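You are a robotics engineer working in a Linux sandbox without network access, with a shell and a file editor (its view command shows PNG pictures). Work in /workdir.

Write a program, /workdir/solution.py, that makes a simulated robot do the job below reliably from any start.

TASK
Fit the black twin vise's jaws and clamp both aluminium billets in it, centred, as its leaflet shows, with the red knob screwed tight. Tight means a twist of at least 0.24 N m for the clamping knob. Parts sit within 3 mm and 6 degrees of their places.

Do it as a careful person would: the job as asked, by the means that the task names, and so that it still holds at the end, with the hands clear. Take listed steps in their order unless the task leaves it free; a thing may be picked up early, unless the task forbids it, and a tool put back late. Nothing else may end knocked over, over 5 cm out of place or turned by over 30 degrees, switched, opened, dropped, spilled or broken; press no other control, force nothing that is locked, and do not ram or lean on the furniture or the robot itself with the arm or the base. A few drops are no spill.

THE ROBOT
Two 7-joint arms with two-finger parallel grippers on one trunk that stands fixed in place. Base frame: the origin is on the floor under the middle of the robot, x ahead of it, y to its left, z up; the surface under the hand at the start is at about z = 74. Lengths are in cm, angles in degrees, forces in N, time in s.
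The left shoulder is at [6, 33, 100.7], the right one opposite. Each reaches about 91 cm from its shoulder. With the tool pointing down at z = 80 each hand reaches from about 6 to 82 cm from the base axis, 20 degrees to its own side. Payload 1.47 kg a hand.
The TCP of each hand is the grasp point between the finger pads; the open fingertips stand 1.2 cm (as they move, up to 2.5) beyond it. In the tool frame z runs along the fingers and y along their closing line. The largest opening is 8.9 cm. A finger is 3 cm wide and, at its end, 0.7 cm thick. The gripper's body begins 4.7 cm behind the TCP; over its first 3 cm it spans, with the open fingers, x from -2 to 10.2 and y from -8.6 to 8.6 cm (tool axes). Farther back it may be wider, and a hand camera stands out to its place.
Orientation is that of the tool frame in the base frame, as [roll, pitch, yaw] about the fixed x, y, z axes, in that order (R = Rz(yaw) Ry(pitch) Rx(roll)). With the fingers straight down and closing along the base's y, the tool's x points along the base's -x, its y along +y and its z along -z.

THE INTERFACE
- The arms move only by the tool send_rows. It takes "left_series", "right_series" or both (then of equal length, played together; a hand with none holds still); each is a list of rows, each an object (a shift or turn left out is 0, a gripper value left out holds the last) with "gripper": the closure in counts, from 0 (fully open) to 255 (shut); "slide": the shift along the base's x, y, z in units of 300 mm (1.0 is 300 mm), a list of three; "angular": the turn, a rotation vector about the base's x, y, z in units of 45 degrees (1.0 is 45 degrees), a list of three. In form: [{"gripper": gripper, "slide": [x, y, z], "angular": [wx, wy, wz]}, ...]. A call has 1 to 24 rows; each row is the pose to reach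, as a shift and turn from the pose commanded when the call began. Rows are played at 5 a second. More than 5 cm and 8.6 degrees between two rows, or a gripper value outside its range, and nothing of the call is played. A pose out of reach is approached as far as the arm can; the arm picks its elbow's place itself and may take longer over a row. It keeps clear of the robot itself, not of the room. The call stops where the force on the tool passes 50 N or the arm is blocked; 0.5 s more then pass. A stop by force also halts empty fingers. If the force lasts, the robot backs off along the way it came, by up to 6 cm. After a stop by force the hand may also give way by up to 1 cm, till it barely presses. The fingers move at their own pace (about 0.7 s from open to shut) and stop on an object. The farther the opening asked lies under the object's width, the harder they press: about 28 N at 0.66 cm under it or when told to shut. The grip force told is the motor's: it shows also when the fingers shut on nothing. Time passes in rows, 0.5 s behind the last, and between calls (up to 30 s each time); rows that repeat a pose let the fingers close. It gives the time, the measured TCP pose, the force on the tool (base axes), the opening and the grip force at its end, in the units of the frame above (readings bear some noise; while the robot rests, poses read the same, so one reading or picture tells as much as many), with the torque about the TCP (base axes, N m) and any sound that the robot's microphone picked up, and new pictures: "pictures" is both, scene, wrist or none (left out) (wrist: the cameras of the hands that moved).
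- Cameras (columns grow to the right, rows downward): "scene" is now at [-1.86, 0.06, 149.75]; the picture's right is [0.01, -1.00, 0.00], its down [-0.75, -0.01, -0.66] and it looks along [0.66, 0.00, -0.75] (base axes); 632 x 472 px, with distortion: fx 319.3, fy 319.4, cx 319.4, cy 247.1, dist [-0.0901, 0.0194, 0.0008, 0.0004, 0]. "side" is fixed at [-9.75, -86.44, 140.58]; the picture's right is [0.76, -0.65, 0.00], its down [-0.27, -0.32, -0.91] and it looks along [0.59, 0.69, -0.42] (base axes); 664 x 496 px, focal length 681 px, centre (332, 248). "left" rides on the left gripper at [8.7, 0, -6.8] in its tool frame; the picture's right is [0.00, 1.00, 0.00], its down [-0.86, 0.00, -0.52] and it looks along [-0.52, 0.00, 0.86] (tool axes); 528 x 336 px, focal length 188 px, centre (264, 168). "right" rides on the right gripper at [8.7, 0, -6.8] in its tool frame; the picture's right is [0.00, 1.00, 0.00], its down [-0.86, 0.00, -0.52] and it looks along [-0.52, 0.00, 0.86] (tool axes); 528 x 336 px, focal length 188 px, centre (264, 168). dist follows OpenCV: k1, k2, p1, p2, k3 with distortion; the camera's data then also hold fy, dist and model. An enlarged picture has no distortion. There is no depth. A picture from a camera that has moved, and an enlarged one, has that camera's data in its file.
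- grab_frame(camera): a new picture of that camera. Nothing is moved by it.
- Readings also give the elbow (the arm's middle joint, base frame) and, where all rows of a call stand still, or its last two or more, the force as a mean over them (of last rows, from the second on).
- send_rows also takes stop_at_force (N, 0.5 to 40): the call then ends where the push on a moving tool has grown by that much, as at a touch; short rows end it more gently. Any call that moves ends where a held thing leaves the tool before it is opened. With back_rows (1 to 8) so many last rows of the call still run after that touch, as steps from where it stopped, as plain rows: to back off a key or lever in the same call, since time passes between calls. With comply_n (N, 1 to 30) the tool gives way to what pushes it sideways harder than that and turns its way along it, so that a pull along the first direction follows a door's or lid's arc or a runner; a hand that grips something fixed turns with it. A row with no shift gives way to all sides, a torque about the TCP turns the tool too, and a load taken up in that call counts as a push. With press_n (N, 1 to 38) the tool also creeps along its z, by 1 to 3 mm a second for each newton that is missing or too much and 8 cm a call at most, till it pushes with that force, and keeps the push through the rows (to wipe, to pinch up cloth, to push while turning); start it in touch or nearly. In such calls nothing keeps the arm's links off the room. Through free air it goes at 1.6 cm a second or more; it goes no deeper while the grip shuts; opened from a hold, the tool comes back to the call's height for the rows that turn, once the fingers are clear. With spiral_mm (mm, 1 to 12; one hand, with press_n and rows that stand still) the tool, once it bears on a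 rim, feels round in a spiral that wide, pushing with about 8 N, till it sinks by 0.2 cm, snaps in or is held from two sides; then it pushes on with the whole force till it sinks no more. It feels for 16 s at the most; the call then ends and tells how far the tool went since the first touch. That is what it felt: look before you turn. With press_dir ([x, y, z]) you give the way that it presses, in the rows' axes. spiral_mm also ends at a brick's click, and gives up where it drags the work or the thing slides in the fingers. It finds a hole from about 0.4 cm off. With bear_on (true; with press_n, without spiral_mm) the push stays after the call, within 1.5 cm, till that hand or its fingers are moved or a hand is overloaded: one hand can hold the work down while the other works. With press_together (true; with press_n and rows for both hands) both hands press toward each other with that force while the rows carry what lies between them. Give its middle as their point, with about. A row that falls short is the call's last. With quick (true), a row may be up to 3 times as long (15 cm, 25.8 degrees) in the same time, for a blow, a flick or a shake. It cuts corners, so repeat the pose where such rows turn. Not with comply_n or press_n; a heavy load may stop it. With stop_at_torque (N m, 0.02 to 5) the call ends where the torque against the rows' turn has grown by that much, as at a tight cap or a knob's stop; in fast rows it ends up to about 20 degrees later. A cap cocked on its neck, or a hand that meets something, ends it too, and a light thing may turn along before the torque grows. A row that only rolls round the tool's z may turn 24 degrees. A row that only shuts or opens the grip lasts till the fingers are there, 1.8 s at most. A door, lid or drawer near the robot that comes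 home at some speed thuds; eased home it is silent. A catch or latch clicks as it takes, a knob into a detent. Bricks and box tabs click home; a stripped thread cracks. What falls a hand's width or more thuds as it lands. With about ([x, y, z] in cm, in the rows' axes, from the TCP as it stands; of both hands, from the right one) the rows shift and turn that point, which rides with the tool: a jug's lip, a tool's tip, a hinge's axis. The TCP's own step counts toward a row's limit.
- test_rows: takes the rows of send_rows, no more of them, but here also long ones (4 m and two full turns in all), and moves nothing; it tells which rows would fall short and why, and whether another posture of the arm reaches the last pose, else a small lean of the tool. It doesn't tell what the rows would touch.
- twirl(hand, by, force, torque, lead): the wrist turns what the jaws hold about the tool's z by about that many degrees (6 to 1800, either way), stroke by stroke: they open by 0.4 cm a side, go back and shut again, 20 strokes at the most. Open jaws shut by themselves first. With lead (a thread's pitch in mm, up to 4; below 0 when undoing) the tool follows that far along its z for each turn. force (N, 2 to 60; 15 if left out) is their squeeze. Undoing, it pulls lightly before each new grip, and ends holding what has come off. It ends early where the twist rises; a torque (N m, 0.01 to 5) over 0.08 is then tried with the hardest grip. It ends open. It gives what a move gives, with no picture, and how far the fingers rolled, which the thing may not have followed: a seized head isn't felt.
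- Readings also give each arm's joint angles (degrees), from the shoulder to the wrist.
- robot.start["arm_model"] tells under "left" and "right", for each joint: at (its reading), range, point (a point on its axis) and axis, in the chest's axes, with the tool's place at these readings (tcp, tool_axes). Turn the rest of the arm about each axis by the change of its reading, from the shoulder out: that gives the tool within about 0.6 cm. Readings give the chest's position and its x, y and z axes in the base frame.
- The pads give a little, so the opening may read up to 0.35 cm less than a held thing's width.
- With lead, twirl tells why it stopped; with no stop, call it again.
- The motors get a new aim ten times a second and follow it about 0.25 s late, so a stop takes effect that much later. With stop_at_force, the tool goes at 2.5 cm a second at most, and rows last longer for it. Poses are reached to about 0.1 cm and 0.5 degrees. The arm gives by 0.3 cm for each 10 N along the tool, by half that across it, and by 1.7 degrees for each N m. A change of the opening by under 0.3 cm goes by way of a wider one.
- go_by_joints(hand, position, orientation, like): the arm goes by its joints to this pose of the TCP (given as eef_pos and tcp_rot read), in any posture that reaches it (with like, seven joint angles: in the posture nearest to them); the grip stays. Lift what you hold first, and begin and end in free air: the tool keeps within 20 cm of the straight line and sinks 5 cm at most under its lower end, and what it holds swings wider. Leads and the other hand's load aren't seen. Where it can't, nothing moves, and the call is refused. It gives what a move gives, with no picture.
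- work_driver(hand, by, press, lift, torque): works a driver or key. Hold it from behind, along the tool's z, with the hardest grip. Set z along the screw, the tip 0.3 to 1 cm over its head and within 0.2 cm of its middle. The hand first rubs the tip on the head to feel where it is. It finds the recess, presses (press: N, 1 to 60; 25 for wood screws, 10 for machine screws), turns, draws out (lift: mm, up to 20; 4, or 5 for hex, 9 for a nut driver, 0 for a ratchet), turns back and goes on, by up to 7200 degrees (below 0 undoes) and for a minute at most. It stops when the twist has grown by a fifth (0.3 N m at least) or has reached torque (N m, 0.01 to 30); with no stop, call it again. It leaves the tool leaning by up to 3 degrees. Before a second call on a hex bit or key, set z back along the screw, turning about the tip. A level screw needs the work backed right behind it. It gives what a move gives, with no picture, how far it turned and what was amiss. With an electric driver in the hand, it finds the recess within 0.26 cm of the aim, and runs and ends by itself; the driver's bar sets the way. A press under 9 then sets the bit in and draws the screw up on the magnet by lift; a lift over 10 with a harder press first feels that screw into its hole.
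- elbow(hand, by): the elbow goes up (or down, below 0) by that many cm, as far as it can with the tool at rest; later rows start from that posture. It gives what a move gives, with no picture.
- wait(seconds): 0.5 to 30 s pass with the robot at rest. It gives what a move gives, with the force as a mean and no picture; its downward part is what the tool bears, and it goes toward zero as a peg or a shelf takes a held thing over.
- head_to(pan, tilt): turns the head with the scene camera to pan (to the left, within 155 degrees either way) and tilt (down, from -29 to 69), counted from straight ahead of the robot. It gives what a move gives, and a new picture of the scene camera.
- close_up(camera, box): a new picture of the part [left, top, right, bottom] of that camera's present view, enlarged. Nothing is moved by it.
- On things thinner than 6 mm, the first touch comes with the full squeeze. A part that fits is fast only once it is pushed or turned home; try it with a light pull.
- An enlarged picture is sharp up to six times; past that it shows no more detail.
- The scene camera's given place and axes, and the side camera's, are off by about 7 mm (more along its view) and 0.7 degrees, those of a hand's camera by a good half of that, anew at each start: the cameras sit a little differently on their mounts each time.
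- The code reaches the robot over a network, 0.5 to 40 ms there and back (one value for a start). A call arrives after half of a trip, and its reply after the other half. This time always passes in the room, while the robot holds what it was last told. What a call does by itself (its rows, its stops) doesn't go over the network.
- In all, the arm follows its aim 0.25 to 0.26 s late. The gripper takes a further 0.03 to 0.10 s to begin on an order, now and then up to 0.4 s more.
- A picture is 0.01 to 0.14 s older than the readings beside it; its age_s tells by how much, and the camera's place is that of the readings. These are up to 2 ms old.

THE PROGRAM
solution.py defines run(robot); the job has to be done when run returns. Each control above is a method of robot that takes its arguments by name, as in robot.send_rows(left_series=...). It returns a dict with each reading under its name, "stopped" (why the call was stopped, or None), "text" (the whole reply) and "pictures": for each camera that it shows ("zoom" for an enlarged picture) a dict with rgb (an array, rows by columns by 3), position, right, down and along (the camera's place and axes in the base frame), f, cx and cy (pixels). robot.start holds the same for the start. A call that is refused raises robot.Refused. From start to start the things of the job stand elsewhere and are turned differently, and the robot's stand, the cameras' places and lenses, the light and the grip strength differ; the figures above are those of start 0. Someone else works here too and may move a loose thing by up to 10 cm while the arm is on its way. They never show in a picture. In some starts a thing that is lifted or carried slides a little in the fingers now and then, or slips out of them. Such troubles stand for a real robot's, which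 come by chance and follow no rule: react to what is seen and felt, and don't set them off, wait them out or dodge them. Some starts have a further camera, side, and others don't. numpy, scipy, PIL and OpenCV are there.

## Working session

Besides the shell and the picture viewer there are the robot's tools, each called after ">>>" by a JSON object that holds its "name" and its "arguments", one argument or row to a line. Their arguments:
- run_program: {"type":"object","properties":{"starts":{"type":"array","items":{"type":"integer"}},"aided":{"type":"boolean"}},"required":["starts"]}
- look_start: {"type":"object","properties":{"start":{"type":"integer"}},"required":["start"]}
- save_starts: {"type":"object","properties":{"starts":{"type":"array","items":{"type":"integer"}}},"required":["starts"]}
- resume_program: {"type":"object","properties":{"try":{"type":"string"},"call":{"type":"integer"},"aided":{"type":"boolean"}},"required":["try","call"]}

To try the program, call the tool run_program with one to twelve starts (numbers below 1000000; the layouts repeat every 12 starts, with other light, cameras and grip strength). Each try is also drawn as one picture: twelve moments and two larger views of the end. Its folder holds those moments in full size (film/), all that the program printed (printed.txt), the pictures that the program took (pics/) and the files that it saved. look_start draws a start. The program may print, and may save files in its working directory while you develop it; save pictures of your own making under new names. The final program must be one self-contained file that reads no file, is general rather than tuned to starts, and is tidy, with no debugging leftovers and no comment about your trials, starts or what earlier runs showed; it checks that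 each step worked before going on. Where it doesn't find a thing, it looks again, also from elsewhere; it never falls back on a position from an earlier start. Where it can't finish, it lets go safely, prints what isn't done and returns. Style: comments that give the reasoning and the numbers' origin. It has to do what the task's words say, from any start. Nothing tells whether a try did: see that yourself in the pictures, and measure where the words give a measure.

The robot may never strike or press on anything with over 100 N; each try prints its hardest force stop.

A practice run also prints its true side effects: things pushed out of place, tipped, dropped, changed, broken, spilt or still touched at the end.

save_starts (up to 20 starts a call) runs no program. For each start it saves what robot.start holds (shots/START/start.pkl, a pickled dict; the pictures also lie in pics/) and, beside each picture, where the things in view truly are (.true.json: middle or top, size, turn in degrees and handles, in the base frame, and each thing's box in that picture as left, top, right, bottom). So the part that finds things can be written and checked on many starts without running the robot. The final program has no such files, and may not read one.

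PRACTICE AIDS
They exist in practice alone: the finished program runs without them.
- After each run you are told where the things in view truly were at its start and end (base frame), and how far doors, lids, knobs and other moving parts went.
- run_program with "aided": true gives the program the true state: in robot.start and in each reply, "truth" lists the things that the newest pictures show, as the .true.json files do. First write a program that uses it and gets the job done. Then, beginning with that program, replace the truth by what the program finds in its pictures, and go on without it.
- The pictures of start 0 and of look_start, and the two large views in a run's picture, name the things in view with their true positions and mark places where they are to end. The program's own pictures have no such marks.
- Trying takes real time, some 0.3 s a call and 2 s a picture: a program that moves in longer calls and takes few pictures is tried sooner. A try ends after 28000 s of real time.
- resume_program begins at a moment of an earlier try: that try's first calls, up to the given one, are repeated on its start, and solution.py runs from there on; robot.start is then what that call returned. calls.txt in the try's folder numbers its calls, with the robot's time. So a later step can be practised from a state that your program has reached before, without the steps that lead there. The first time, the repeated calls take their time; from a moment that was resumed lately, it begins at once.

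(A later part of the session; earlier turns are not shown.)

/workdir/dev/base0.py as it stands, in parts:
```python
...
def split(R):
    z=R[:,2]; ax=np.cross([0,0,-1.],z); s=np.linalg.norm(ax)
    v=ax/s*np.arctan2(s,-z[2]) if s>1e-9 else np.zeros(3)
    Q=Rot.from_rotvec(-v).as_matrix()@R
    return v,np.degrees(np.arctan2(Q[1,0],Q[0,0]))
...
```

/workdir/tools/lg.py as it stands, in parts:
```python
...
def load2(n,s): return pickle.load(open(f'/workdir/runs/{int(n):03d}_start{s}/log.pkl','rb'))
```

View /workdir/v/a.png

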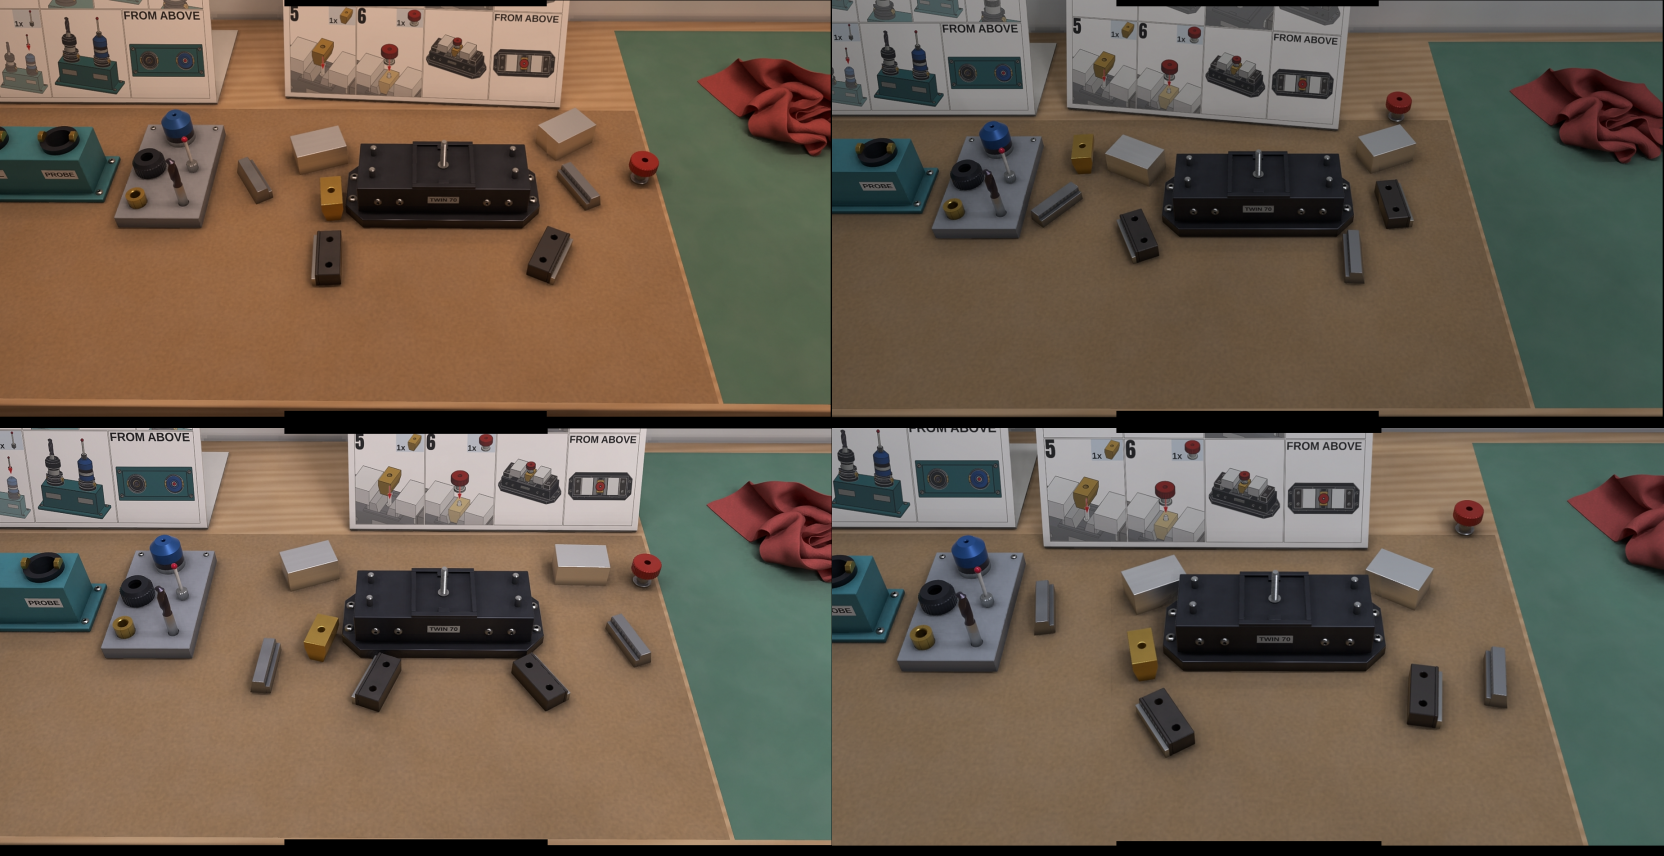

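View /workdir/v/b.png

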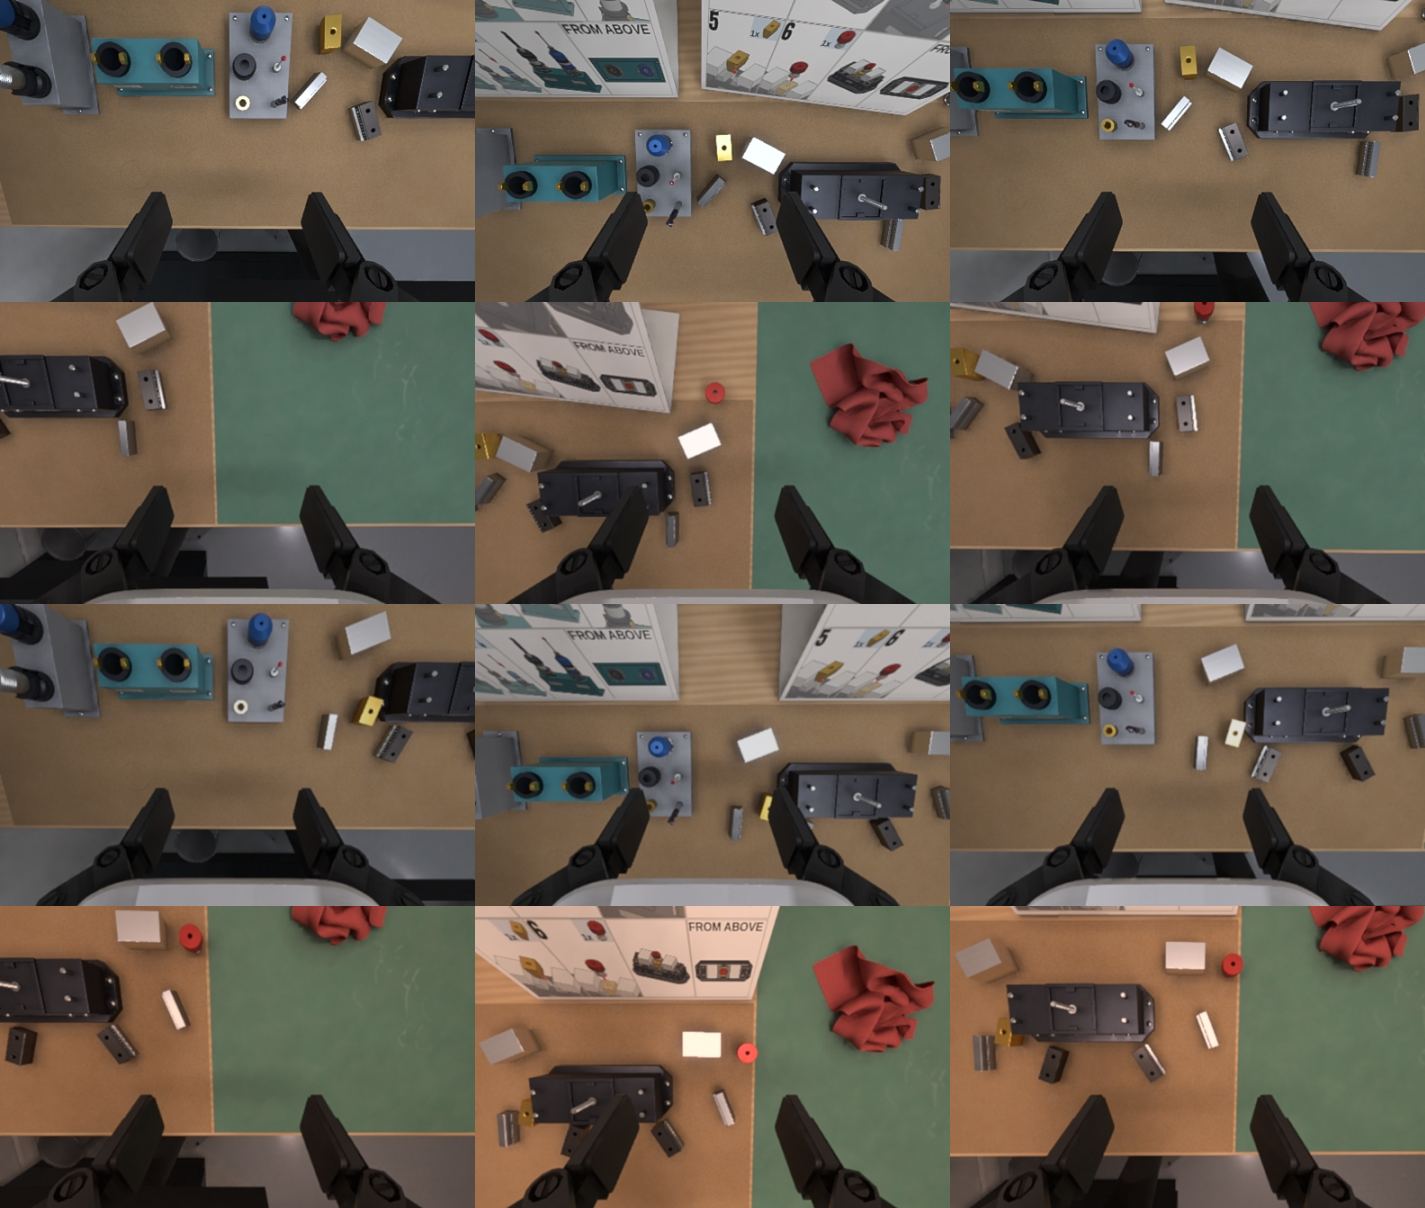

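```bash
cd /workdir && ls -la . dev tools src runs | head -120
```

```text
.:
total 48
drwxr-xr-x 10 agent agent 4096 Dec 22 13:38 .
drwxr-xr-x 22 root  root  4096 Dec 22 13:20 ..
drwxr-xr-x  2 agent agent 4096 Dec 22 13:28 dev
drwxr-xr-x  2 agent agent 4096 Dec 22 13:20 pics
drwxr-xr-x 19 agent agent 4096 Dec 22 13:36 runs
drwxr-xr-x 14 agent agent 4096 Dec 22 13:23 shots
-rw-r--r--  1 agent agent 3987 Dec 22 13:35 solution.py
drwxr-xr-x  2 agent agent 4096 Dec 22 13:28 src
drwxr-xr-x  3 agent agent 4096 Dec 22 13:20 start0
drwxr-xr-x  2 agent agent 4096 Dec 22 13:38 tools
drwxr-xr-x  2 agent agent 4096 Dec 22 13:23 v

dev:
total 16
drwxr-xr-x  2 agent agent 4096 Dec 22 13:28 .
drwxr-xr-x 10 agent agent 4096 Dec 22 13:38 ..
-rw-r--r--  1 agent agent 3023 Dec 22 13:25 base0.py
-rw-r--r--  1 agent agent 3909 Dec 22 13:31 core0.py

runs:
total 76
drwxr-xr-x 19 agent agent 4096 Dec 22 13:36 .
drwxr-xr-x 10 agent agent 4096 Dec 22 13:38 ..
drwxr-xr-x  4 agent agent 4096 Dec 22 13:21 001_start0
drwxr-xr-x  3 agent agent 4096 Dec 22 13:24 003_start2
drwxr-xr-x  4 agent agent 4096 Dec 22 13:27 004_start0
drwxr-xr-x  4 agent agent 4096 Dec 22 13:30 005_start0
drwxr-xr-x  4 agent agent 4096 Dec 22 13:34 006_start0
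drwxr-xr-x  4 agent agent 4096 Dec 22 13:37 007_start0
drwxr-xr-x  4 agent agent 4096 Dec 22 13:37 007_start1
drwxr-xr-x  4 agent agent 4096 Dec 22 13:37 007_start10
drwxr-xr-x  4 agent agent 4096 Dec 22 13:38 007_start11
drwxr-xr-x  4 agent agent 4096 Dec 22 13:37 007_start2
drwxr-xr-x  4 agent agent 4096 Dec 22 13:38 007_start3
drwxr-xr-x  4 agent agent 4096 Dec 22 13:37 007_start4
drwxr-xr-x  4 agent agent 4096 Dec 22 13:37 007_start5
drwxr-xr-x  4 agent agent 4096 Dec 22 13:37 007_start6
drwxr-xr-x  4 agent agent 4096 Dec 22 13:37 007_start7
drwxr-xr-x  4 agent agent 4096 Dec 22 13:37 007_start8
drwxr-xr-x  4 agent agent 4096 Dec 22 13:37 007_start9

src:
total 8
drwxr-xr-x  2 agent agent 4096 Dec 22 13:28 .
drwxr-xr-x 10 agent agent 4096 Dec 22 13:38 ..

tools:
total 48
drwxr-xr-x  2 agent agent 4096 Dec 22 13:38 .
drwxr-xr-x 10 agent agent 4096 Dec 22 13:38 ..
-rw-r--r--  1 agent agent 1794 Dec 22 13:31 calr.pkl
-rw-r--r--  1 agent agent  945 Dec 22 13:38 lg.py
-rw-r--r--  1 agent agent  450 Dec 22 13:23 mont.py
-rw-r--r--  1 agent agent 1865 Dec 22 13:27 t1.py
-rw-r--r--  1 agent agent 2208 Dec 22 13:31 t2.py
-rw-r--r--  1 agent agent 1973 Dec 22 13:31 t3.py
-rw-r--r--  1 agent agent 1065 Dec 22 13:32 t4.py
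-rw-r--r--  1 agent agent 2400 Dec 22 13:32 t5.py
-rw-r--r--  1 agent agent  614 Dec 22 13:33 t6.py
-rw-r--r--  1 agent agent  569 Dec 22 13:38 t7.py
```

```bash
cd /workdir && cat dev/base0.py dev/core0.py tools/lg.py && cat solution.py
```

```text
import numpy as np, pickle, time, cv2
from scipy.spatial.transform import Rotation as Rot
SH={'left':np.array([6,33,100.7]),'right':np.array([6,-33,100.7])}
def Rz(a): return Rot.from_euler('z',a,degrees=True).as_matrix()
def down(yaw,tilt=0,tdir=0):
    R=Rz(yaw)@np.diag([1.,-1,-1])
    ax=np.array([np.sin(np.radians(tdir)),-np.cos(np.radians(tdir)),0])
    return Rot.from_rotvec(ax*np.radians(tilt)).as_matrix()@R
def wrap(a): return (a+180)%360-180
def split(R):
    z=R[:,2]; ax=np.cross([0,0,-1.],z); s=np.linalg.norm(ax)
    v=ax/s*np.arctan2(s,-z[2]) if s>1e-9 else np.zeros(3)
    Q=Rot.from_rotvec(-v).as_matrix()@R
    return v,np.degrees(np.arctan2(Q[1,0],Q[0,0]))
class B:
    def __init__(s,robot):
        s.r=robot; s.last=robot.start; s.log=[]
    def pose(s,h):
        return np.array(s.last[h+'_eef_pos']),Rot.from_euler('xyz',s.last[h+'_tcp_rot'],degrees=True).as_matrix()
    def move(s,h,p,R,step=4,grip=None,**kw):
        p0,R0=s.pose(h); p=np.array(p,float)
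        v0,y0=split(R0); v1,y1=split(R)
        rad=lambda q:np.degrees(np.arctan2(*(q-SH[h])[1::-1]))
        y0=rad(p0)+wrap(y0-rad(p0)); y1=rad(p)+wrap(y1-rad(p))
        n=int(max(np.linalg.norm(p-p0)/step,(abs(y1-y0)+np.degrees(np.linalg.norm(v1-v0)))/8))+1
        P=[(p0+(p-p0)*t,Rot.from_rotvec(v0+(v1-v0)*t).as_matrix()@down(y0+(y1-y0)*t)) for t in np.arange(1,n+1)/n]
        for i in range(0,n,24):
            rows=[{'slide':list((q-p0)/30),'angular':list(Rot.from_matrix(Q@R0.T).as_rotvec(degrees=True)/45)} for q,Q in P[i:i+24]]
            if grip is not None:
                for r in rows: r['gripper']=grip
            s.last=s.r.send_rows(**{h+'_series':rows},**kw)
            if s.last['stopped']: print('STOP',s.last['stopped']); break
            p0,R0=P[min(i+23,n-1)]
        q,Q=s.pose(h)
        print(h,'t',s.last['t'],'err',np.round(q-p,2),np.round(Rot.from_matrix(Q@R.T).as_rotvec(degrees=True),2),s.last[h+'_joint angles'],s.last[h+'_wrist_force'])
    def grip(s,h,g):
        s.last=s.r.send_rows(**{h+'_series':[{'gripper':g}]})
        print('grip',g,s.last[h+'_finger_gap'],s.last[h+'_gripper_force'],s.last['t'],s.last['stopped'])
    def shot(s,cam,box=None,tag=''):
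        r=s.r.grab_frame(camera=cam) if box is None else s.r.close_up(camera=cam,box=[int(b) for b in box])
        p=dict(list(r['pictures'].values())[0]); p['cam']=cam; p['tag']=tag; p['box']=box
        p['read']={k:v for k,v in s.last.items() if k not in('pictures','text')}; p['truth']=r.get('truth')
        s.log.append(p); return p
    def zoom(s,cam,pts,tag='',full=None):
        p=full or s.shot(cam,tag=tag)
        d=np.array(pts)-p['position']; z=d@p['along']
        u=p['cx']+p['f']*(d@p['right'])/z; v=p['cy']+p['f']*(d@p['down'])/z
        H,W=p['rgb'].shape[:2]
        return s.shot(cam,[max(0,u.min()),max(0,v.min()),min(W,u.max()),min(H,v.max())],tag)
    def save(s): pickle.dump(s.log,open('log.pkl','wb'))
def cube(c,h): return [np.array(c)+np.array(h)*[i,j,k] for i in(-1,1) for j in(-1,1) for k in(-1,1)]
import numpy as np, cv2
from scipy.spatial import ConvexHull
from scipy.spatial.transform import Rotation as Rot
def frame(p=(0,0,0),R=np.eye(3)):
    T=np.eye(4); T[:3,:3]=R; T[:3,3]=p; return T
def turn(v): return cv2.Rodrigues(np.radians(np.asarray(v,float)))[0]
def apply(T,P): return P@T[:3,:3].T+T[:3,3]
inv=np.linalg.inv
class View:
    def __init__(s,p):
        s.rgb=p['rgb']; s.img=cv2.GaussianBlur(p['rgb'].astype(np.float32),(0,0),0.8)
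        U,_,V=np.linalg.svd(np.array([p['right'],p['down'],p['along']]).T)
        s.T=frame(p['position'],U@V); s.f=p['f']; s.c=np.array([p['cx'],p['cy']])-0.5
    def px(s,Q): return Q[...,:2]/np.maximum(Q[...,2:],0.1)*s.f+s.c
def hidden(P,eye,solids,eps=0.02):
    out=np.zeros(len(P),bool)
    for E in solids:
        a=P@E[:,:3].T+E[:,3]+eps; d=(eye-P)@E[:,:3].T
        d[np.abs(d)<1e-9]=1e-9
        t=-a/d
        out|=np.maximum(np.where(d<0,t,0).max(1),0)<np.minimum(np.where(d>0,t,1).min(1),1)
    return out
class Sh:
    def __init__(s): s.seg=[]; s.hulls=[]
    def line(s,a,b,n=8):
        q=np.linspace(a,b,n+1); s.seg+=list(np.stack([q[:-1],q[1:]],1))
    def loop(s,P,n=8):
        for a,b in zip(P,np.roll(P,-1,0)): s.line(a,b,n)
    def ring(s,c,r,n=16):
        P=np.array(c)+r*np.array([[np.cos(a),np.sin(a),0] for a in np.arange(n)*2*np.pi/n])*(1+(np.pi/n)**2/3); s.loop(P,1); return P
    def solid(s,P): s.hulls.append(np.array(P))
    def solids(s): return [ConvexHull(P).equations for P in s.hulls]
def match(v,T,seg,solids,r):
    Q=apply(T,seg); ab=v.px(Q); m=ab.mean(1); t=ab[:,1]-ab[:,0]
    n=t[:,::-1]*[1,-1]/np.maximum(np.linalg.norm(t,axis=1,keepdims=True),1e-6)
    H,W=v.img.shape[:2]
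    ok=~hidden(seg.mean(1),inv(T)[:3,3],solids)&(m>3).all(1)&(m<[W-3,H-3]).all(1)
    s=np.arange(-r-1,r+1.01,0.5); G=m[:,None,None]+n[:,None,None]*s[None,:,None,None]+t[:,None,None]*np.linspace(-.4,.4,7)[None,None,:,None]
    G=G.reshape(len(m),-1,2).astype(np.float32)
    pr=cv2.remap(v.img,G,None,cv2.INTER_LINEAR,borderMode=cv2.BORDER_REPLICATE).reshape(len(m),len(s),7,3).mean(2)
    g=np.linalg.norm(pr[:,2:]-pr[:,:-2],axis=2); s=s[1:-1]
    pk=(g[:,1:-1]>=g[:,2:])&(g[:,1:-1]>g[:,:-2])
    k=np.argmax(pk*np.sqrt(g[:,1:-1])*np.exp(-.5*(s[1:-1]/r*1.3)**2),1)+1; i=np.arange(len(m))
    a,b,c=g[i,k-1],g[i,k],g[i,k+1]
    d=s[k]+0.5*np.clip((a-c)/(2*(a-2*b+c)-1e-6),-1,1)
    w=ok*pk.any(1)*b**2/(b**2+5**2)
    return m+n*d[:,None],n,w
def draw(v,T,seg,solids,sc=1,g=0.7):
    im=cv2.resize((255*(v.rgb/255.)**g).astype(np.uint8),None,fx=sc,fy=sc,interpolation=cv2.INTER_CUBIC)
    ab=(v.px(apply(T,seg))+.5)*sc-.5; ok=~hidden(seg.mean(1),inv(T)[:3,3],solids)
    for a,b in ab[ok]:
        if np.abs([a,b]).max()<1e4: cv2.line(im,tuple(((.75*a+.25*b)*16).astype(int)),tuple(((.25*a+.75*b)*16).astype(int)),(0,255,0),1,cv2.LINE_AA,4)
    return im
def gfit(views,model,x,rs=(12,8,5,4,3,3,2.5,2.5),prior={}):
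    # model(x dict) -> (Sh, [T cam<-obj per view])
    K=list(x); x=np.array([x[k] for k in K],float)
    M=lambda x:model(dict(zip(K,x)))
    for r in rs:
        sh,Ts=M(x); so=sh.solids(); ms=[match(v,T,np.array(sh.seg),so,r) for v,T in zip(views,Ts)]
        def res(x):
            sh,Ts=M(x); S=np.array(sh.seg)
            return np.concatenate([((v.px(apply(T,S)).mean(1)-m)*n).sum(1) for v,T,(m,n,w) in zip(views,Ts,ms)])
        w0=np.concatenate([m[2] for m in ms]); e=res(x)
        J=np.array([(res(x+d*1e-3)-e)/1e-3 for d in np.eye(len(x))]).T; dx=0*x
        for it in range(8):
            w=w0/(1+((e+J@dx)/(r/3))**2)**2
            pw=np.array([prior.get(k,1e9)**-2 for k in K])*2; A=J.T@(J*w[:,None])+np.eye(len(x))*5+np.diag(pw); dx=-np.linalg.solve(A,J.T@(w*e)+pw*x)
        x=x+dx
    sd=np.sqrt(np.diag(np.linalg.inv(A)))
    print('rms',np.sqrt((w*e*e).sum()/w.sum()),'inl',w.sum()/w0.sum())
    print(', '.join(f'{k}={a:.3f}' for k,a,s in zip(K,x,sd) if k not in prior))
    return dict(zip(K,x))
import pickle,numpy as np,cv2,glob
from PIL import Image
def load(n):
    return pickle.load(open(glob.glob(f'/workdir/runs/{int(n):03d}_*/log.pkl')[0],'rb'))
def mont(ims,cols,out,sc=1,labels=None):
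    ims=[cv2.resize(np.ascontiguousarray(i),None,fx=sc,fy=sc,interpolation=cv2.INTER_AREA if sc<1 else cv2.INTER_CUBIC) for i in ims]
    ims=[np.dstack([i]*3) if i.ndim==2 else i for i in ims]
    w=max(i.shape[1] for i in ims);h=max(i.shape[0] for i in ims)
    M=np.zeros((h*((len(ims)+cols-1)//cols),w*cols,3),np.uint8)
    for k,i in enumerate(ims):
        i=i.copy()
        if labels is not None: cv2.putText(i,str(labels[k]),(3,14),0,0.45,(0,255,255),1)
        M[(k//cols)*h:(k//cols)*h+i.shape[0],(k%cols)*w:(k%cols)*w+i.shape[1]]=i
    Image.fromarray(M).save('/workdir/v/'+out)
def gam(i,g=0.6): return (255*(i/255.)**g).astype(np.uint8)
def load2(n,s): return pickle.load(open(f'/workdir/runs/{int(n):03d}_start{s}/log.pkl','rb'))
import numpy as np, pickle, time, cv2
from scipy.spatial.transform import Rotation as Rot
SH={'left':np.array([6,33,100.7]),'right':np.array([6,-33,100.7])}
def Rz(a): return Rot.from_euler('z',a,degrees=True).as_matrix()
def down(yaw,tilt=0,tdir=0):
    R=Rz(yaw)@np.diag([1.,-1,-1])
    ax=np.array([np.sin(np.radians(tdir)),-np.cos(np.radians(tdir)),0])
    return Rot.from_rotvec(ax*np.radians(tilt)).as_matrix()@R
def wrap(a): return (a+180)%360-180
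def split(R):
    z=R[:,2]; ax=np.cross([0,0,-1.],z); s=np.linalg.norm(ax)
    v=ax/s*np.arctan2(s,-z[2]) if s>1e-9 else np.zeros(3)
    Q=Rot.from_rotvec(-v).as_matrix()@R
    return v,np.degrees(np.arctan2(Q[1,0],Q[0,0]))
class B:
    def __init__(s,robot):
        s.r=robot; s.last=robot.start; s.log=[]
    def pose(s,h):
        return np.array(s.last[h+'_eef_pos']),Rot.from_euler('xyz',s.last[h+'_tcp_rot'],degrees=True).as_matrix()
    def move(s,h,p,R,step=4,grip=None,**kw):
        p0,R0=s.pose(h); p=np.array(p,float)
        v0,y0=split(R0); v1,y1=split(R)
        rad=lambda q:np.degrees(np.arctan2(*(q-SH[h])[1::-1]))
        y0=rad(p0)+wrap(y0-rad(p0)); y1=rad(p)+wrap(y1-rad(p))
        n=int(max(np.linalg.norm(p-p0)/step,(abs(y1-y0)+np.degrees(np.linalg.norm(v1-v0)))/8))+1
        P=[(p0+(p-p0)*t,Rot.from_rotvec(v0+(v1-v0)*t).as_matrix()@down(y0+(y1-y0)*t)) for t in np.arange(1,n+1)/n]
        for i in range(0,n,24):
            rows=[{'slide':list((q-p0)/30),'angular':list(Rot.from_matrix(Q@R0.T).as_rotvec(degrees=True)/45)} for q,Q in P[i:i+24]]
            if grip is not None:
                for r in rows: r['gripper']=grip
            s.last=s.r.send_rows(**{h+'_series':rows},**kw)
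            if s.last['stopped']: print('STOP',s.last['stopped']); break
            p0,R0=P[min(i+23,n-1)]
        q,Q=s.pose(h)
        print(h,'t',s.last['t'],'err',np.round(q-p,2),np.round(Rot.from_matrix(Q@R.T).as_rotvec(degrees=True),2),s.last[h+'_joint angles'],s.last[h+'_wrist_force'])
    def grip(s,h,g):
        s.last=s.r.send_rows(**{h+'_series':[{'gripper':g}]})
        print('grip',g,s.last[h+'_finger_gap'],s.last[h+'_gripper_force'],s.last['t'],s.last['stopped'])
    def shot(s,cam,box=None,tag=''):
        r=s.r.grab_frame(camera=cam) if box is None else s.r.close_up(camera=cam,box=[int(b) for b in box])
        p=dict(list(r['pictures'].values())[0]); p['cam']=cam; p['tag']=tag; p['box']=box
        p['read']={k:v for k,v in s.last.items() if k not in('pictures','text')}; p['truth']=r.get('truth')
        s.log.append(p); return p
    def zoom(s,cam,pts,tag='',full=None):
        p=full or s.shot(cam,tag=tag)
        d=np.array(pts)-p['position']; z=d@p['along']
        u=p['cx']+p['f']*(d@p['right'])/z; v=p['cy']+p['f']*(d@p['down'])/z
        H,W=p['rgb'].shape[:2]
        return s.shot(cam,[max(0,u.min()),max(0,v.min()),min(W,u.max()),min(H,v.max())],tag)
    def save(s): pickle.dump(s.log,open('log.pkl','wb'))
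def cube(c,h): return [np.array(c)+np.array(h)*[i,j,k] for i in(-1,1) for j in(-1,1) for k in(-1,1)]
def run(robot):
    b=B(robot)
    park={'left':([36,54,105],down(35)),'right':([36,-54,105],down(-35))}
    for h in park: b.move(h,*park[h])
    b.last=robot.head_to(pan=0,tilt=47)
    f=b.shot('scene',tag='scene')
    for x in (162,267,372):
        for y in (172,250): b.shot('scene',[x,y,x+107,y+80],'tile')
    c=np.array([68,-3,80.])
    for h,sg in (('left',1),('right',-1)):
        a=np.degrees(np.arctan2(*(c-SH[h])[1::-1]))
        b.move(h,[56,sg*38,100],down(0,20,0)); b.shot(h,tag='survey')
        b.move(h,[74,sg*24,100],down(0,25,0)); f=b.shot(h,tag='survey')
        b.move(h,[58,sg*22,100],down(0,25,0)); f=b.shot(h,tag='survey')
        for back,z,psi,tilt in ((4,12,150,10),(8,13,65,0),(7,10,0,20),(5,12,-110,10)):
            b.move(h,c+Rz(a)@[-back,0,z],down(a+psi,tilt,a))
            f=b.shot(h,tag='cal')
            for y in (-9,3):
                b.zoom(h,cube([68,y,80.5],[4.7,6,.7]),'cal',f)
        b.move(h,*park[h])
    b.save()
```

View /workdir/start0/pics/000_scene.png

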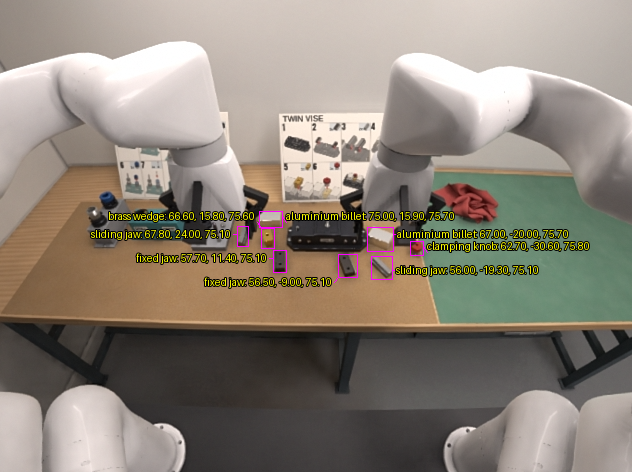

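```bash
cd /workdir && cat tools/t7.py tools/t5.py; ls v; python3 -c "
import sys; sys.path.insert(0,'tools')
from lg import *
L=load2(7,0)
for t in L[0]['truth']: print(t)
print([ (p['cam'],p['tag']) for p in L])
print({k:(v if k not in('rgb','truth') else 0) for k,v in L[1].items()})
"
```

```text
from lg import *
ims=[];s2=[]
for s in range(12):
    L=load2(7,s); T=[p for p in L if p['tag']=='tile']
    if s==0: print([(p['f'],p['cx'],p['cy'],p['box']) for p in T],L[0]['f'])
    W=np.zeros((950,1850,3),np.uint8); f=T[0]['f']
    for p in T:
        k=f/p['f']; M=np.array([[k,0,T[0]['cx']-k*p['cx']],[0,k,T[0]['cy']-k*p['cy']]])
        cv2.warpAffine(p['rgb'],M,(1850,950),W,borderMode=cv2.BORDER_TRANSPARENT)
    if s in(4,8,9,11): ims.append(W)
    if s in(8,9): s2+=[p['rgb'] for p in L if p['tag']=='survey']
mont(ims,2,'a.png',.45); mont(s2,3,'b.png',.9)
import sys; sys.path.insert(0,'/workdir/dev')
from core0 import *; from lg import *
np.set_printoptions(suppress=True,precision=3,linewidth=150)
L=load(5)
def prism(s,out,h,parts):
    out=np.array(out)
    for y in(-h,h): s.loop(np.c_[out[:,0],[y]*len(out),out[:,1]],3)
    for x,z in out: s.line([x,-h,z],[x,h,z],10)
    for p in parts: s.solid([[out[i,0],y,out[i,1]] for i in p for y in(-h,h)])
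def fixed(s,g):
    prism(s,[(-g.b,0),(g.l,0),(g.l,g.lh),(g.f,g.lh),(g.f,g.H),(-g.b,g.H)],g.h,[(0,1,2,3),(0,3,4,5)])
    for y in(-2,2): s.ring([0,y,g.H],g.r)
def slide(s,g):
    prism(s,[(-g.b,0),(g.l,0),(g.l,g.lh),(0,g.lh),(0,g.H),(-g.t,g.H)],3.5,[(0,1,2,3),(0,3,4,5)])
def wedge(s,g):
    prism(s,[(-g.b,0),(g.b,0),(g.t,g.m),(g.t,g.H),(-g.t,g.H),(-g.t,g.m)],2.5,[range(6)]); s.ring([0,0,g.H],g.r)
def knob(s,g):
    s.ring([0,0,3.7],g.r); P=s.ring([0,0,3.7],g.R0,24); Q=s.ring([0,0,g.hz],g.R,24); s.solid(np.r_[P,Q])
    P=s.ring([0,0,g.fz],g.fr); Q=s.ring([0,0,g.fz],g.nr); s.solid(np.r_[Q,Q+[0,0,2]])
ims=[]
for fn,I,p,yaw,d in ((fixed,[1,3,5,7],[56.57+.14,-8.62-.04,74.05],105+180-.0,dict(b=1.4,l=2.2,lh=1.2,f=1.6,H=2.2,h=3.5,r=.44)),
   (slide,[9,11,13,15],[56.4+.14,-19.87-.04,74.05],125,dict(b=1.95,l=.5,lh=1.2,H=2.2,t=1.35)),
   (knob,[17,19,21,23],[62.84,-30.64,74.05],0,dict(r=.42,R0=1.65,R=1.72,hz=2.1,fz=.25,fr=1.15,nr=.75)),
   (wedge,[25,27,29,31],[66.65,15.9,74.05],-74,dict(b=.85,t=1.4,m=2.0,H=3.2,r=.48))):
    if fn is slide: p=[56+.14-.574*.73,-19.34+.819*.73,74.05]
    if fn is fixed: p=[56.5+.14-.259*.4,-9.04+.966*.4,74.05]
    V=[View(L[i]) for i in I]
    X=frame([.254,.043,-.245],turn([.19,-.095,.277])) if fn is not wedge else np.eye(4)
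    def model(x):
        g=type('o',(),{**d,**x}); s=Sh(); fn(s,g)
        return s,[inv(v.T@X)@frame(np.array([g.X,g.Y,g.Z])+[x[f'{k}{i}'] for k in 'xyz'],turn([x[f'{k}{i}'] for k in 'abc'])@turn([0,0,g.yaw])) for v,i in zip(V,I)]
    x={f'{k}{g}':0 for g in I for k in 'xyzabc'}
    pr={k:(.06 if k[0] in 'xyz' else .15)*(6 if fn is wedge else 1) for k in x}
    x.update(X=p[0],Y=p[1],Z=p[2],yaw=yaw)
    x=gfit(V,model,x,((25,25,20,16,16) if fn is wedge else ())+(12,10,8,8,5),pr); x.update(d)
    x=gfit(V,model,x,(8,6,5,4,3,3,2.5),pr)
    for g in I: print(np.array([x[f'{k}{g}'] for k in 'xyzabc']))
    s,Ts=model(x); ims+=[draw(v,T,np.array(s.seg),s.solids()) for v,T in zip(V,Ts)]
mont([i[:,60:-60] for i in ims],4,'a.png')
a.png
b.png
{'name': 'fixed jaw', 'centre': [57.7, 11.4, 75.1], 'size': [3.6, 7.0, 2.2], 'yaw': -85.0, 'tilt': 0, 'foot_top_z': [74.0, 76.2]}
{'name': 'sliding jaw', 'centre': [67.8, 24.0, 75.1], 'size': [2.5, 7.0, 2.2], 'yaw': -93.0, 'tilt': 0, 'foot_top_z': [74.0, 76.2]}
{'name': 'aluminium billet', 'centre': [75.0, 15.9, 75.7], 'size': [4.5, 7.0, 3.5], 'yaw': 1.0, 'tilt': 0, 'foot_top_z': [74.0, 77.5]}
{'name': 'fixed jaw', 'centre': [56.5, -9.0, 75.1], 'size': [3.6, 7.0, 2.2], 'yaw': 105.0, 'tilt': 0, 'foot_top_z': [74.0, 76.2]}
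{'name': 'sliding jaw', 'centre': [56.0, -19.3, 75.1], 'size': [2.5, 7.0, 2.2], 'yaw': 125.0, 'tilt': 0, 'foot_top_z': [74.0, 76.2]}
{'name': 'aluminium billet', 'centre': [67.0, -20.0, 75.7], 'size': [4.5, 7.0, 3.5], 'yaw': -29.0, 'tilt': 0, 'foot_top_z': [74.0, 77.5]}
{'name': 'brass wedge', 'centre': [66.6, 15.8, 75.6], 'size': [2.8, 5.0, 3.2], 'yaw': -74.0, 'tilt': 0, 'foot_top_z': [74.0, 77.2]}
{'name': 'clamping knob', 'centre': [62.7, -30.6, 75.8], 'size': [3.5, 3.5, 3.7], 'yaw': -90.0, 'tilt': 0, 'foot_top_z': [74.0, 77.7]}
{'name': 'collet chuck', 'centre': [67.5, 69.5, 80.9], 'size': [4.3, 4.6, 11.8], 'yaw': -50.0, 'tilt': 0, 'foot_top_z': [75.0, 86.8]}
{'name': 'gold collet', 'centre': [64.9, 37.0, 76.0], 'size': [2.4, 2.4, 3.2], 'yaw': -90.0, 'tilt': 0, 'foot_top_z': [74.4, 77.6]}
[('scene', 'scene'), ('scene', 'tile'), ('scene', 'tile'), ('scene', 'tile'), ('scene', 'tile'), ('scene', 'tile'), ('scene', 'tile'), ('left', 'survey'), ('left', 'survey'), ('left', 'survey'), ('left', 'cal'), ('left', 'cal'), ('left', 'cal'), ('left', 'cal'), ('left', 'cal'), ('left', 'cal'), ('left', 'cal'), ('left', 'cal'), ('left', 'cal'), ('left', 'cal'), ('left', 'cal'), ('left', 'cal'), ('right', 'survey'), ('right', 'survey'), ('right', 'survey'), ('right', 'cal'), ('right', 'cal'), ('right', 'cal'), ('right', 'cal'), ('right', 'cal'), ('right', 'cal'), ('right', 'cal'), ('right', 'cal'), ('right', 'cal'), ('right', 'cal'), ('right', 'cal'), ('right', 'cal')]
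{'position': array([ -1.68,   0.  , 150.03]), 'right': array([ 4.e-04, -1.e+00,  0.e+00]), 'down': array([-7.314e-01, -3.000e-04, -6.819e-01]), 'along': array([ 6.819e-01,  3.000e-04, -7.314e-01]), 'f': 1812.5, 'cx': 918.6, 'cy': 441.2, 'age_s': 0.103, 'rgb': 0, 'cam': 'scene', 'tag': 'tile', 'box': [162, 172, 269, 252], 'read': {'stopped': None, 't': 14.2, 'left_eef_pos': [36.03, 54.02, 104.97], 'left_tcp_rot': [179.9, 0.1, 35.0], 'left_wrist_force': [0.7, -0.3, -0.5], 'left_torque': [-0.02, 0.0, -0.05], 'left_finger_gap': 8.88, 'left_gripper_force': 0.1, 'left_joint angles': [-6.1, -24.1, -23.7, 124.6, -9.6, 78.0, 9.1], 'left_elbow': [-1.7, 34.42, 129.18], 'right_eef_pos': [36.12, -53.93, 104.9], 'right_tcp_rot': [-179.9, 0.1, -35.0], 'right_wrist_force': [0.0, -0.5, -0.5], 'right_torque': [-0.01, 0.02, -0.02], 'right_finger_gap': 8.87, 'right_gripper_force': 0.1, 'right_joint angles': [-7.7, -23.9, -22.2, 124.8, -8.9, 77.7, 8.7], 'right_elbow': [-1.39, -34.02, 129.37], 'chest position': [0.0, 0.01, 100.71], 'chest axes': [[1.0, 0.0, 0.0], [0.0, 1.0, 0.0], [0.0, 0.0, 1.0]], 'head pan, tilt': [0.0, 47.0], 'truth': [{'name': 'fixed jaw', 'centre': [57.7, 11.4, 75.1], 'size': [3.6, 7.0, 2.2], 'yaw': -85.0, 'tilt': 0, 'foot_top_z': [74.0, 76.2]}, {'name': 'sliding jaw', 'centre': [67.8, 24.0, 75.1], 'size': [2.5, 7.0, 2.2], 'yaw': -93.0, 'tilt': 0, 'foot_top_z': [74.0, 76.2]}, {'name': 'aluminium billet', 'centre': [75.0, 15.9, 75.7], 'size': [4.5, 7.0, 3.5], 'yaw': 1.0, 'tilt': 0, 'foot_top_z': [74.0, 77.5]}, {'name': 'fixed jaw', 'centre': [56.5, -9.0, 75.1], 'size': [3.6, 7.0, 2.2], 'yaw': 105.0, 'tilt': 0, 'foot_top_z': [74.0, 76.2]}, {'name': 'sliding jaw', 'centre': [56.0, -19.3, 75.1], 'size': [2.5, 7.0, 2.2], 'yaw': 125.0, 'tilt': 0, 'foot_top_z': [74.0, 76.2]}, {'name':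 'aluminium billet', 'centre': [67.0, -20.0, 75.7], 'size': [4.5, 7.0, 3.5], 'yaw': -29.0, 'tilt': 0, 'foot_top_z': [74.0, 77.5]}, {'name': 'brass wedge', 'centre': [66.6, 15.8, 75.6], 'size': [2.8, 5.0, 3.2], 'yaw': -74.0, 'tilt': 0, 'foot_top_z': [74.0, 77.2]}, {'name': 'clamping knob', 'centre': [62.7, -30.6, 75.8], 'size': [3.5, 3.5, 3.7], 'yaw': -90.0, 'tilt': 0, 'foot_top_z': [74.0, 77.7]}, {'name': 'collet chuck', 'centre': [67.5, 69.5, 80.9], 'size': [4.3, 4.6, 11.8], 'yaw': -50.0, 'tilt': 0, 'foot_top_z': [75.0, 86.8]}, {'name': 'gold collet', 'centre': [64.9, 37.0, 76.0], 'size': [2.4, 2.4, 3.2], 'yaw': -90.0, 'tilt': 0, 'foot_top_z': [74.4, 77.6]}]}, 'truth': 0}
```

```bash
cd /workdir && python3 -c "
import sys; sys.path.insert(0,'tools')
from lg import *
for s in range(12):
    L=load2(7,s)
    o=[]
    for t in L[0]['truth']:
        n=t['name']
        if any(k in n for k in('jaw','billet','wedge','clamping knob')):
            c=t.get('middle') or t.get('centre') or t.get('position')
            o.append('%s(%.0f,%.0f,%s)'%(n.split()[0][:3],c[0],c[1],t.get('turn',t.get('yaw'))))
    print(s,' '.join(o))
"
```

```text
0 fix(58,11,-85.0) sli(68,24,-93.0) alu(75,16,1.0) fix(56,-9,105.0) sli(56,-19,125.0) alu(67,-20,-29.0) bra(67,16,-74.0) cla(63,-31,-90.0)
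1 fix(56,6,-106.0) sli(56,15,-102.0) alu(75,16,30.0) fix(62,-20,89.0) sli(74,-23,88.0) alu(80,-11,5.0) bra(66,14,-112.0) cla(81,-30,-76.0)
2 fix(61,11,-68.0) sli(60,22,-97.0) alu(70,14,-9.0) fix(59,-21,102.0) sli(73,-22,90.0) alu(76,-15,-2.0) bra(79,26,-78.0) cla(70,-31,-122.0)
3 fix(58,3,-116.0) sli(53,15,-72.0) alu(79,14,-27.0) fix(62,-22,97.0) sli(57,-30,99.0) alu(76,-21,-22.0) bra(68,12,-99.0) cla(77,-30,-109.0)
4 fix(57,12,-87.0) sli(70,23,-59.0) alu(75,14,19.0) fix(57,-16,64.0) sli(69,-22,116.0) alu(79,-21,34.0) bra(66,12,-83.0) cla(72,-30,-93.0)
5 fix(64,15,-85.0) sli(53,10,-80.0) alu(74,14,25.0) fix(63,-16,54.0) sli(55,-29,116.0) alu(79,-18,4.0) bra(75,25,-88.0) cla(73,-28,-66.0)
6 fix(55,8,-87.0) sli(54,21,-61.0) alu(74,12,24.0) fix(55,-13,128.0) sli(73,-21,59.0) alu(82,-14,-5.0) bra(76,25,-78.0) cla(63,-24,-82.0)
7 fix(60,12,-76.0) sli(65,21,-73.0) alu(74,13,-7.0) fix(52,-16,76.0) sli(77,-20,108.0) alu(80,-11,29.0) bra(76,23,-92.0) cla(67,-24,-81.0)
8 fix(62,13,-67.0) sli(68,24,-130.0) alu(75,14,-28.0) fix(67,-22,97.0) sli(58,-15,87.0) alu(78,-22,23.0) bra(77,22,-86.0) cla(87,-25,-98.0)
9 fix(58,5,-112.0) sli(60,19,-94.0) alu(78,15,21.0) fix(58,-15,121.0) sli(65,-27,111.0) alu(78,-22,-1.0) bra(64,12,-106.0) cla(76,-31,-126.0)
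10 fix(60,12,-77.0) sli(60,22,-63.0) alu(79,16,-5.0) fix(56,-14,111.0) sli(63,-29,124.0) alu(72,-19,-33.0) bra(74,25,-108.0) cla(75,-30,-80.0)
11 fix(54,9,-59.0) sli(72,25,-81.0) alu(75,11,26.0) fix(58,-19,81.0) sli(61,-28,80.0) alu(76,-18,-31.0) bra(64,12,-78.0) cla(87,-29,-128.0)
```

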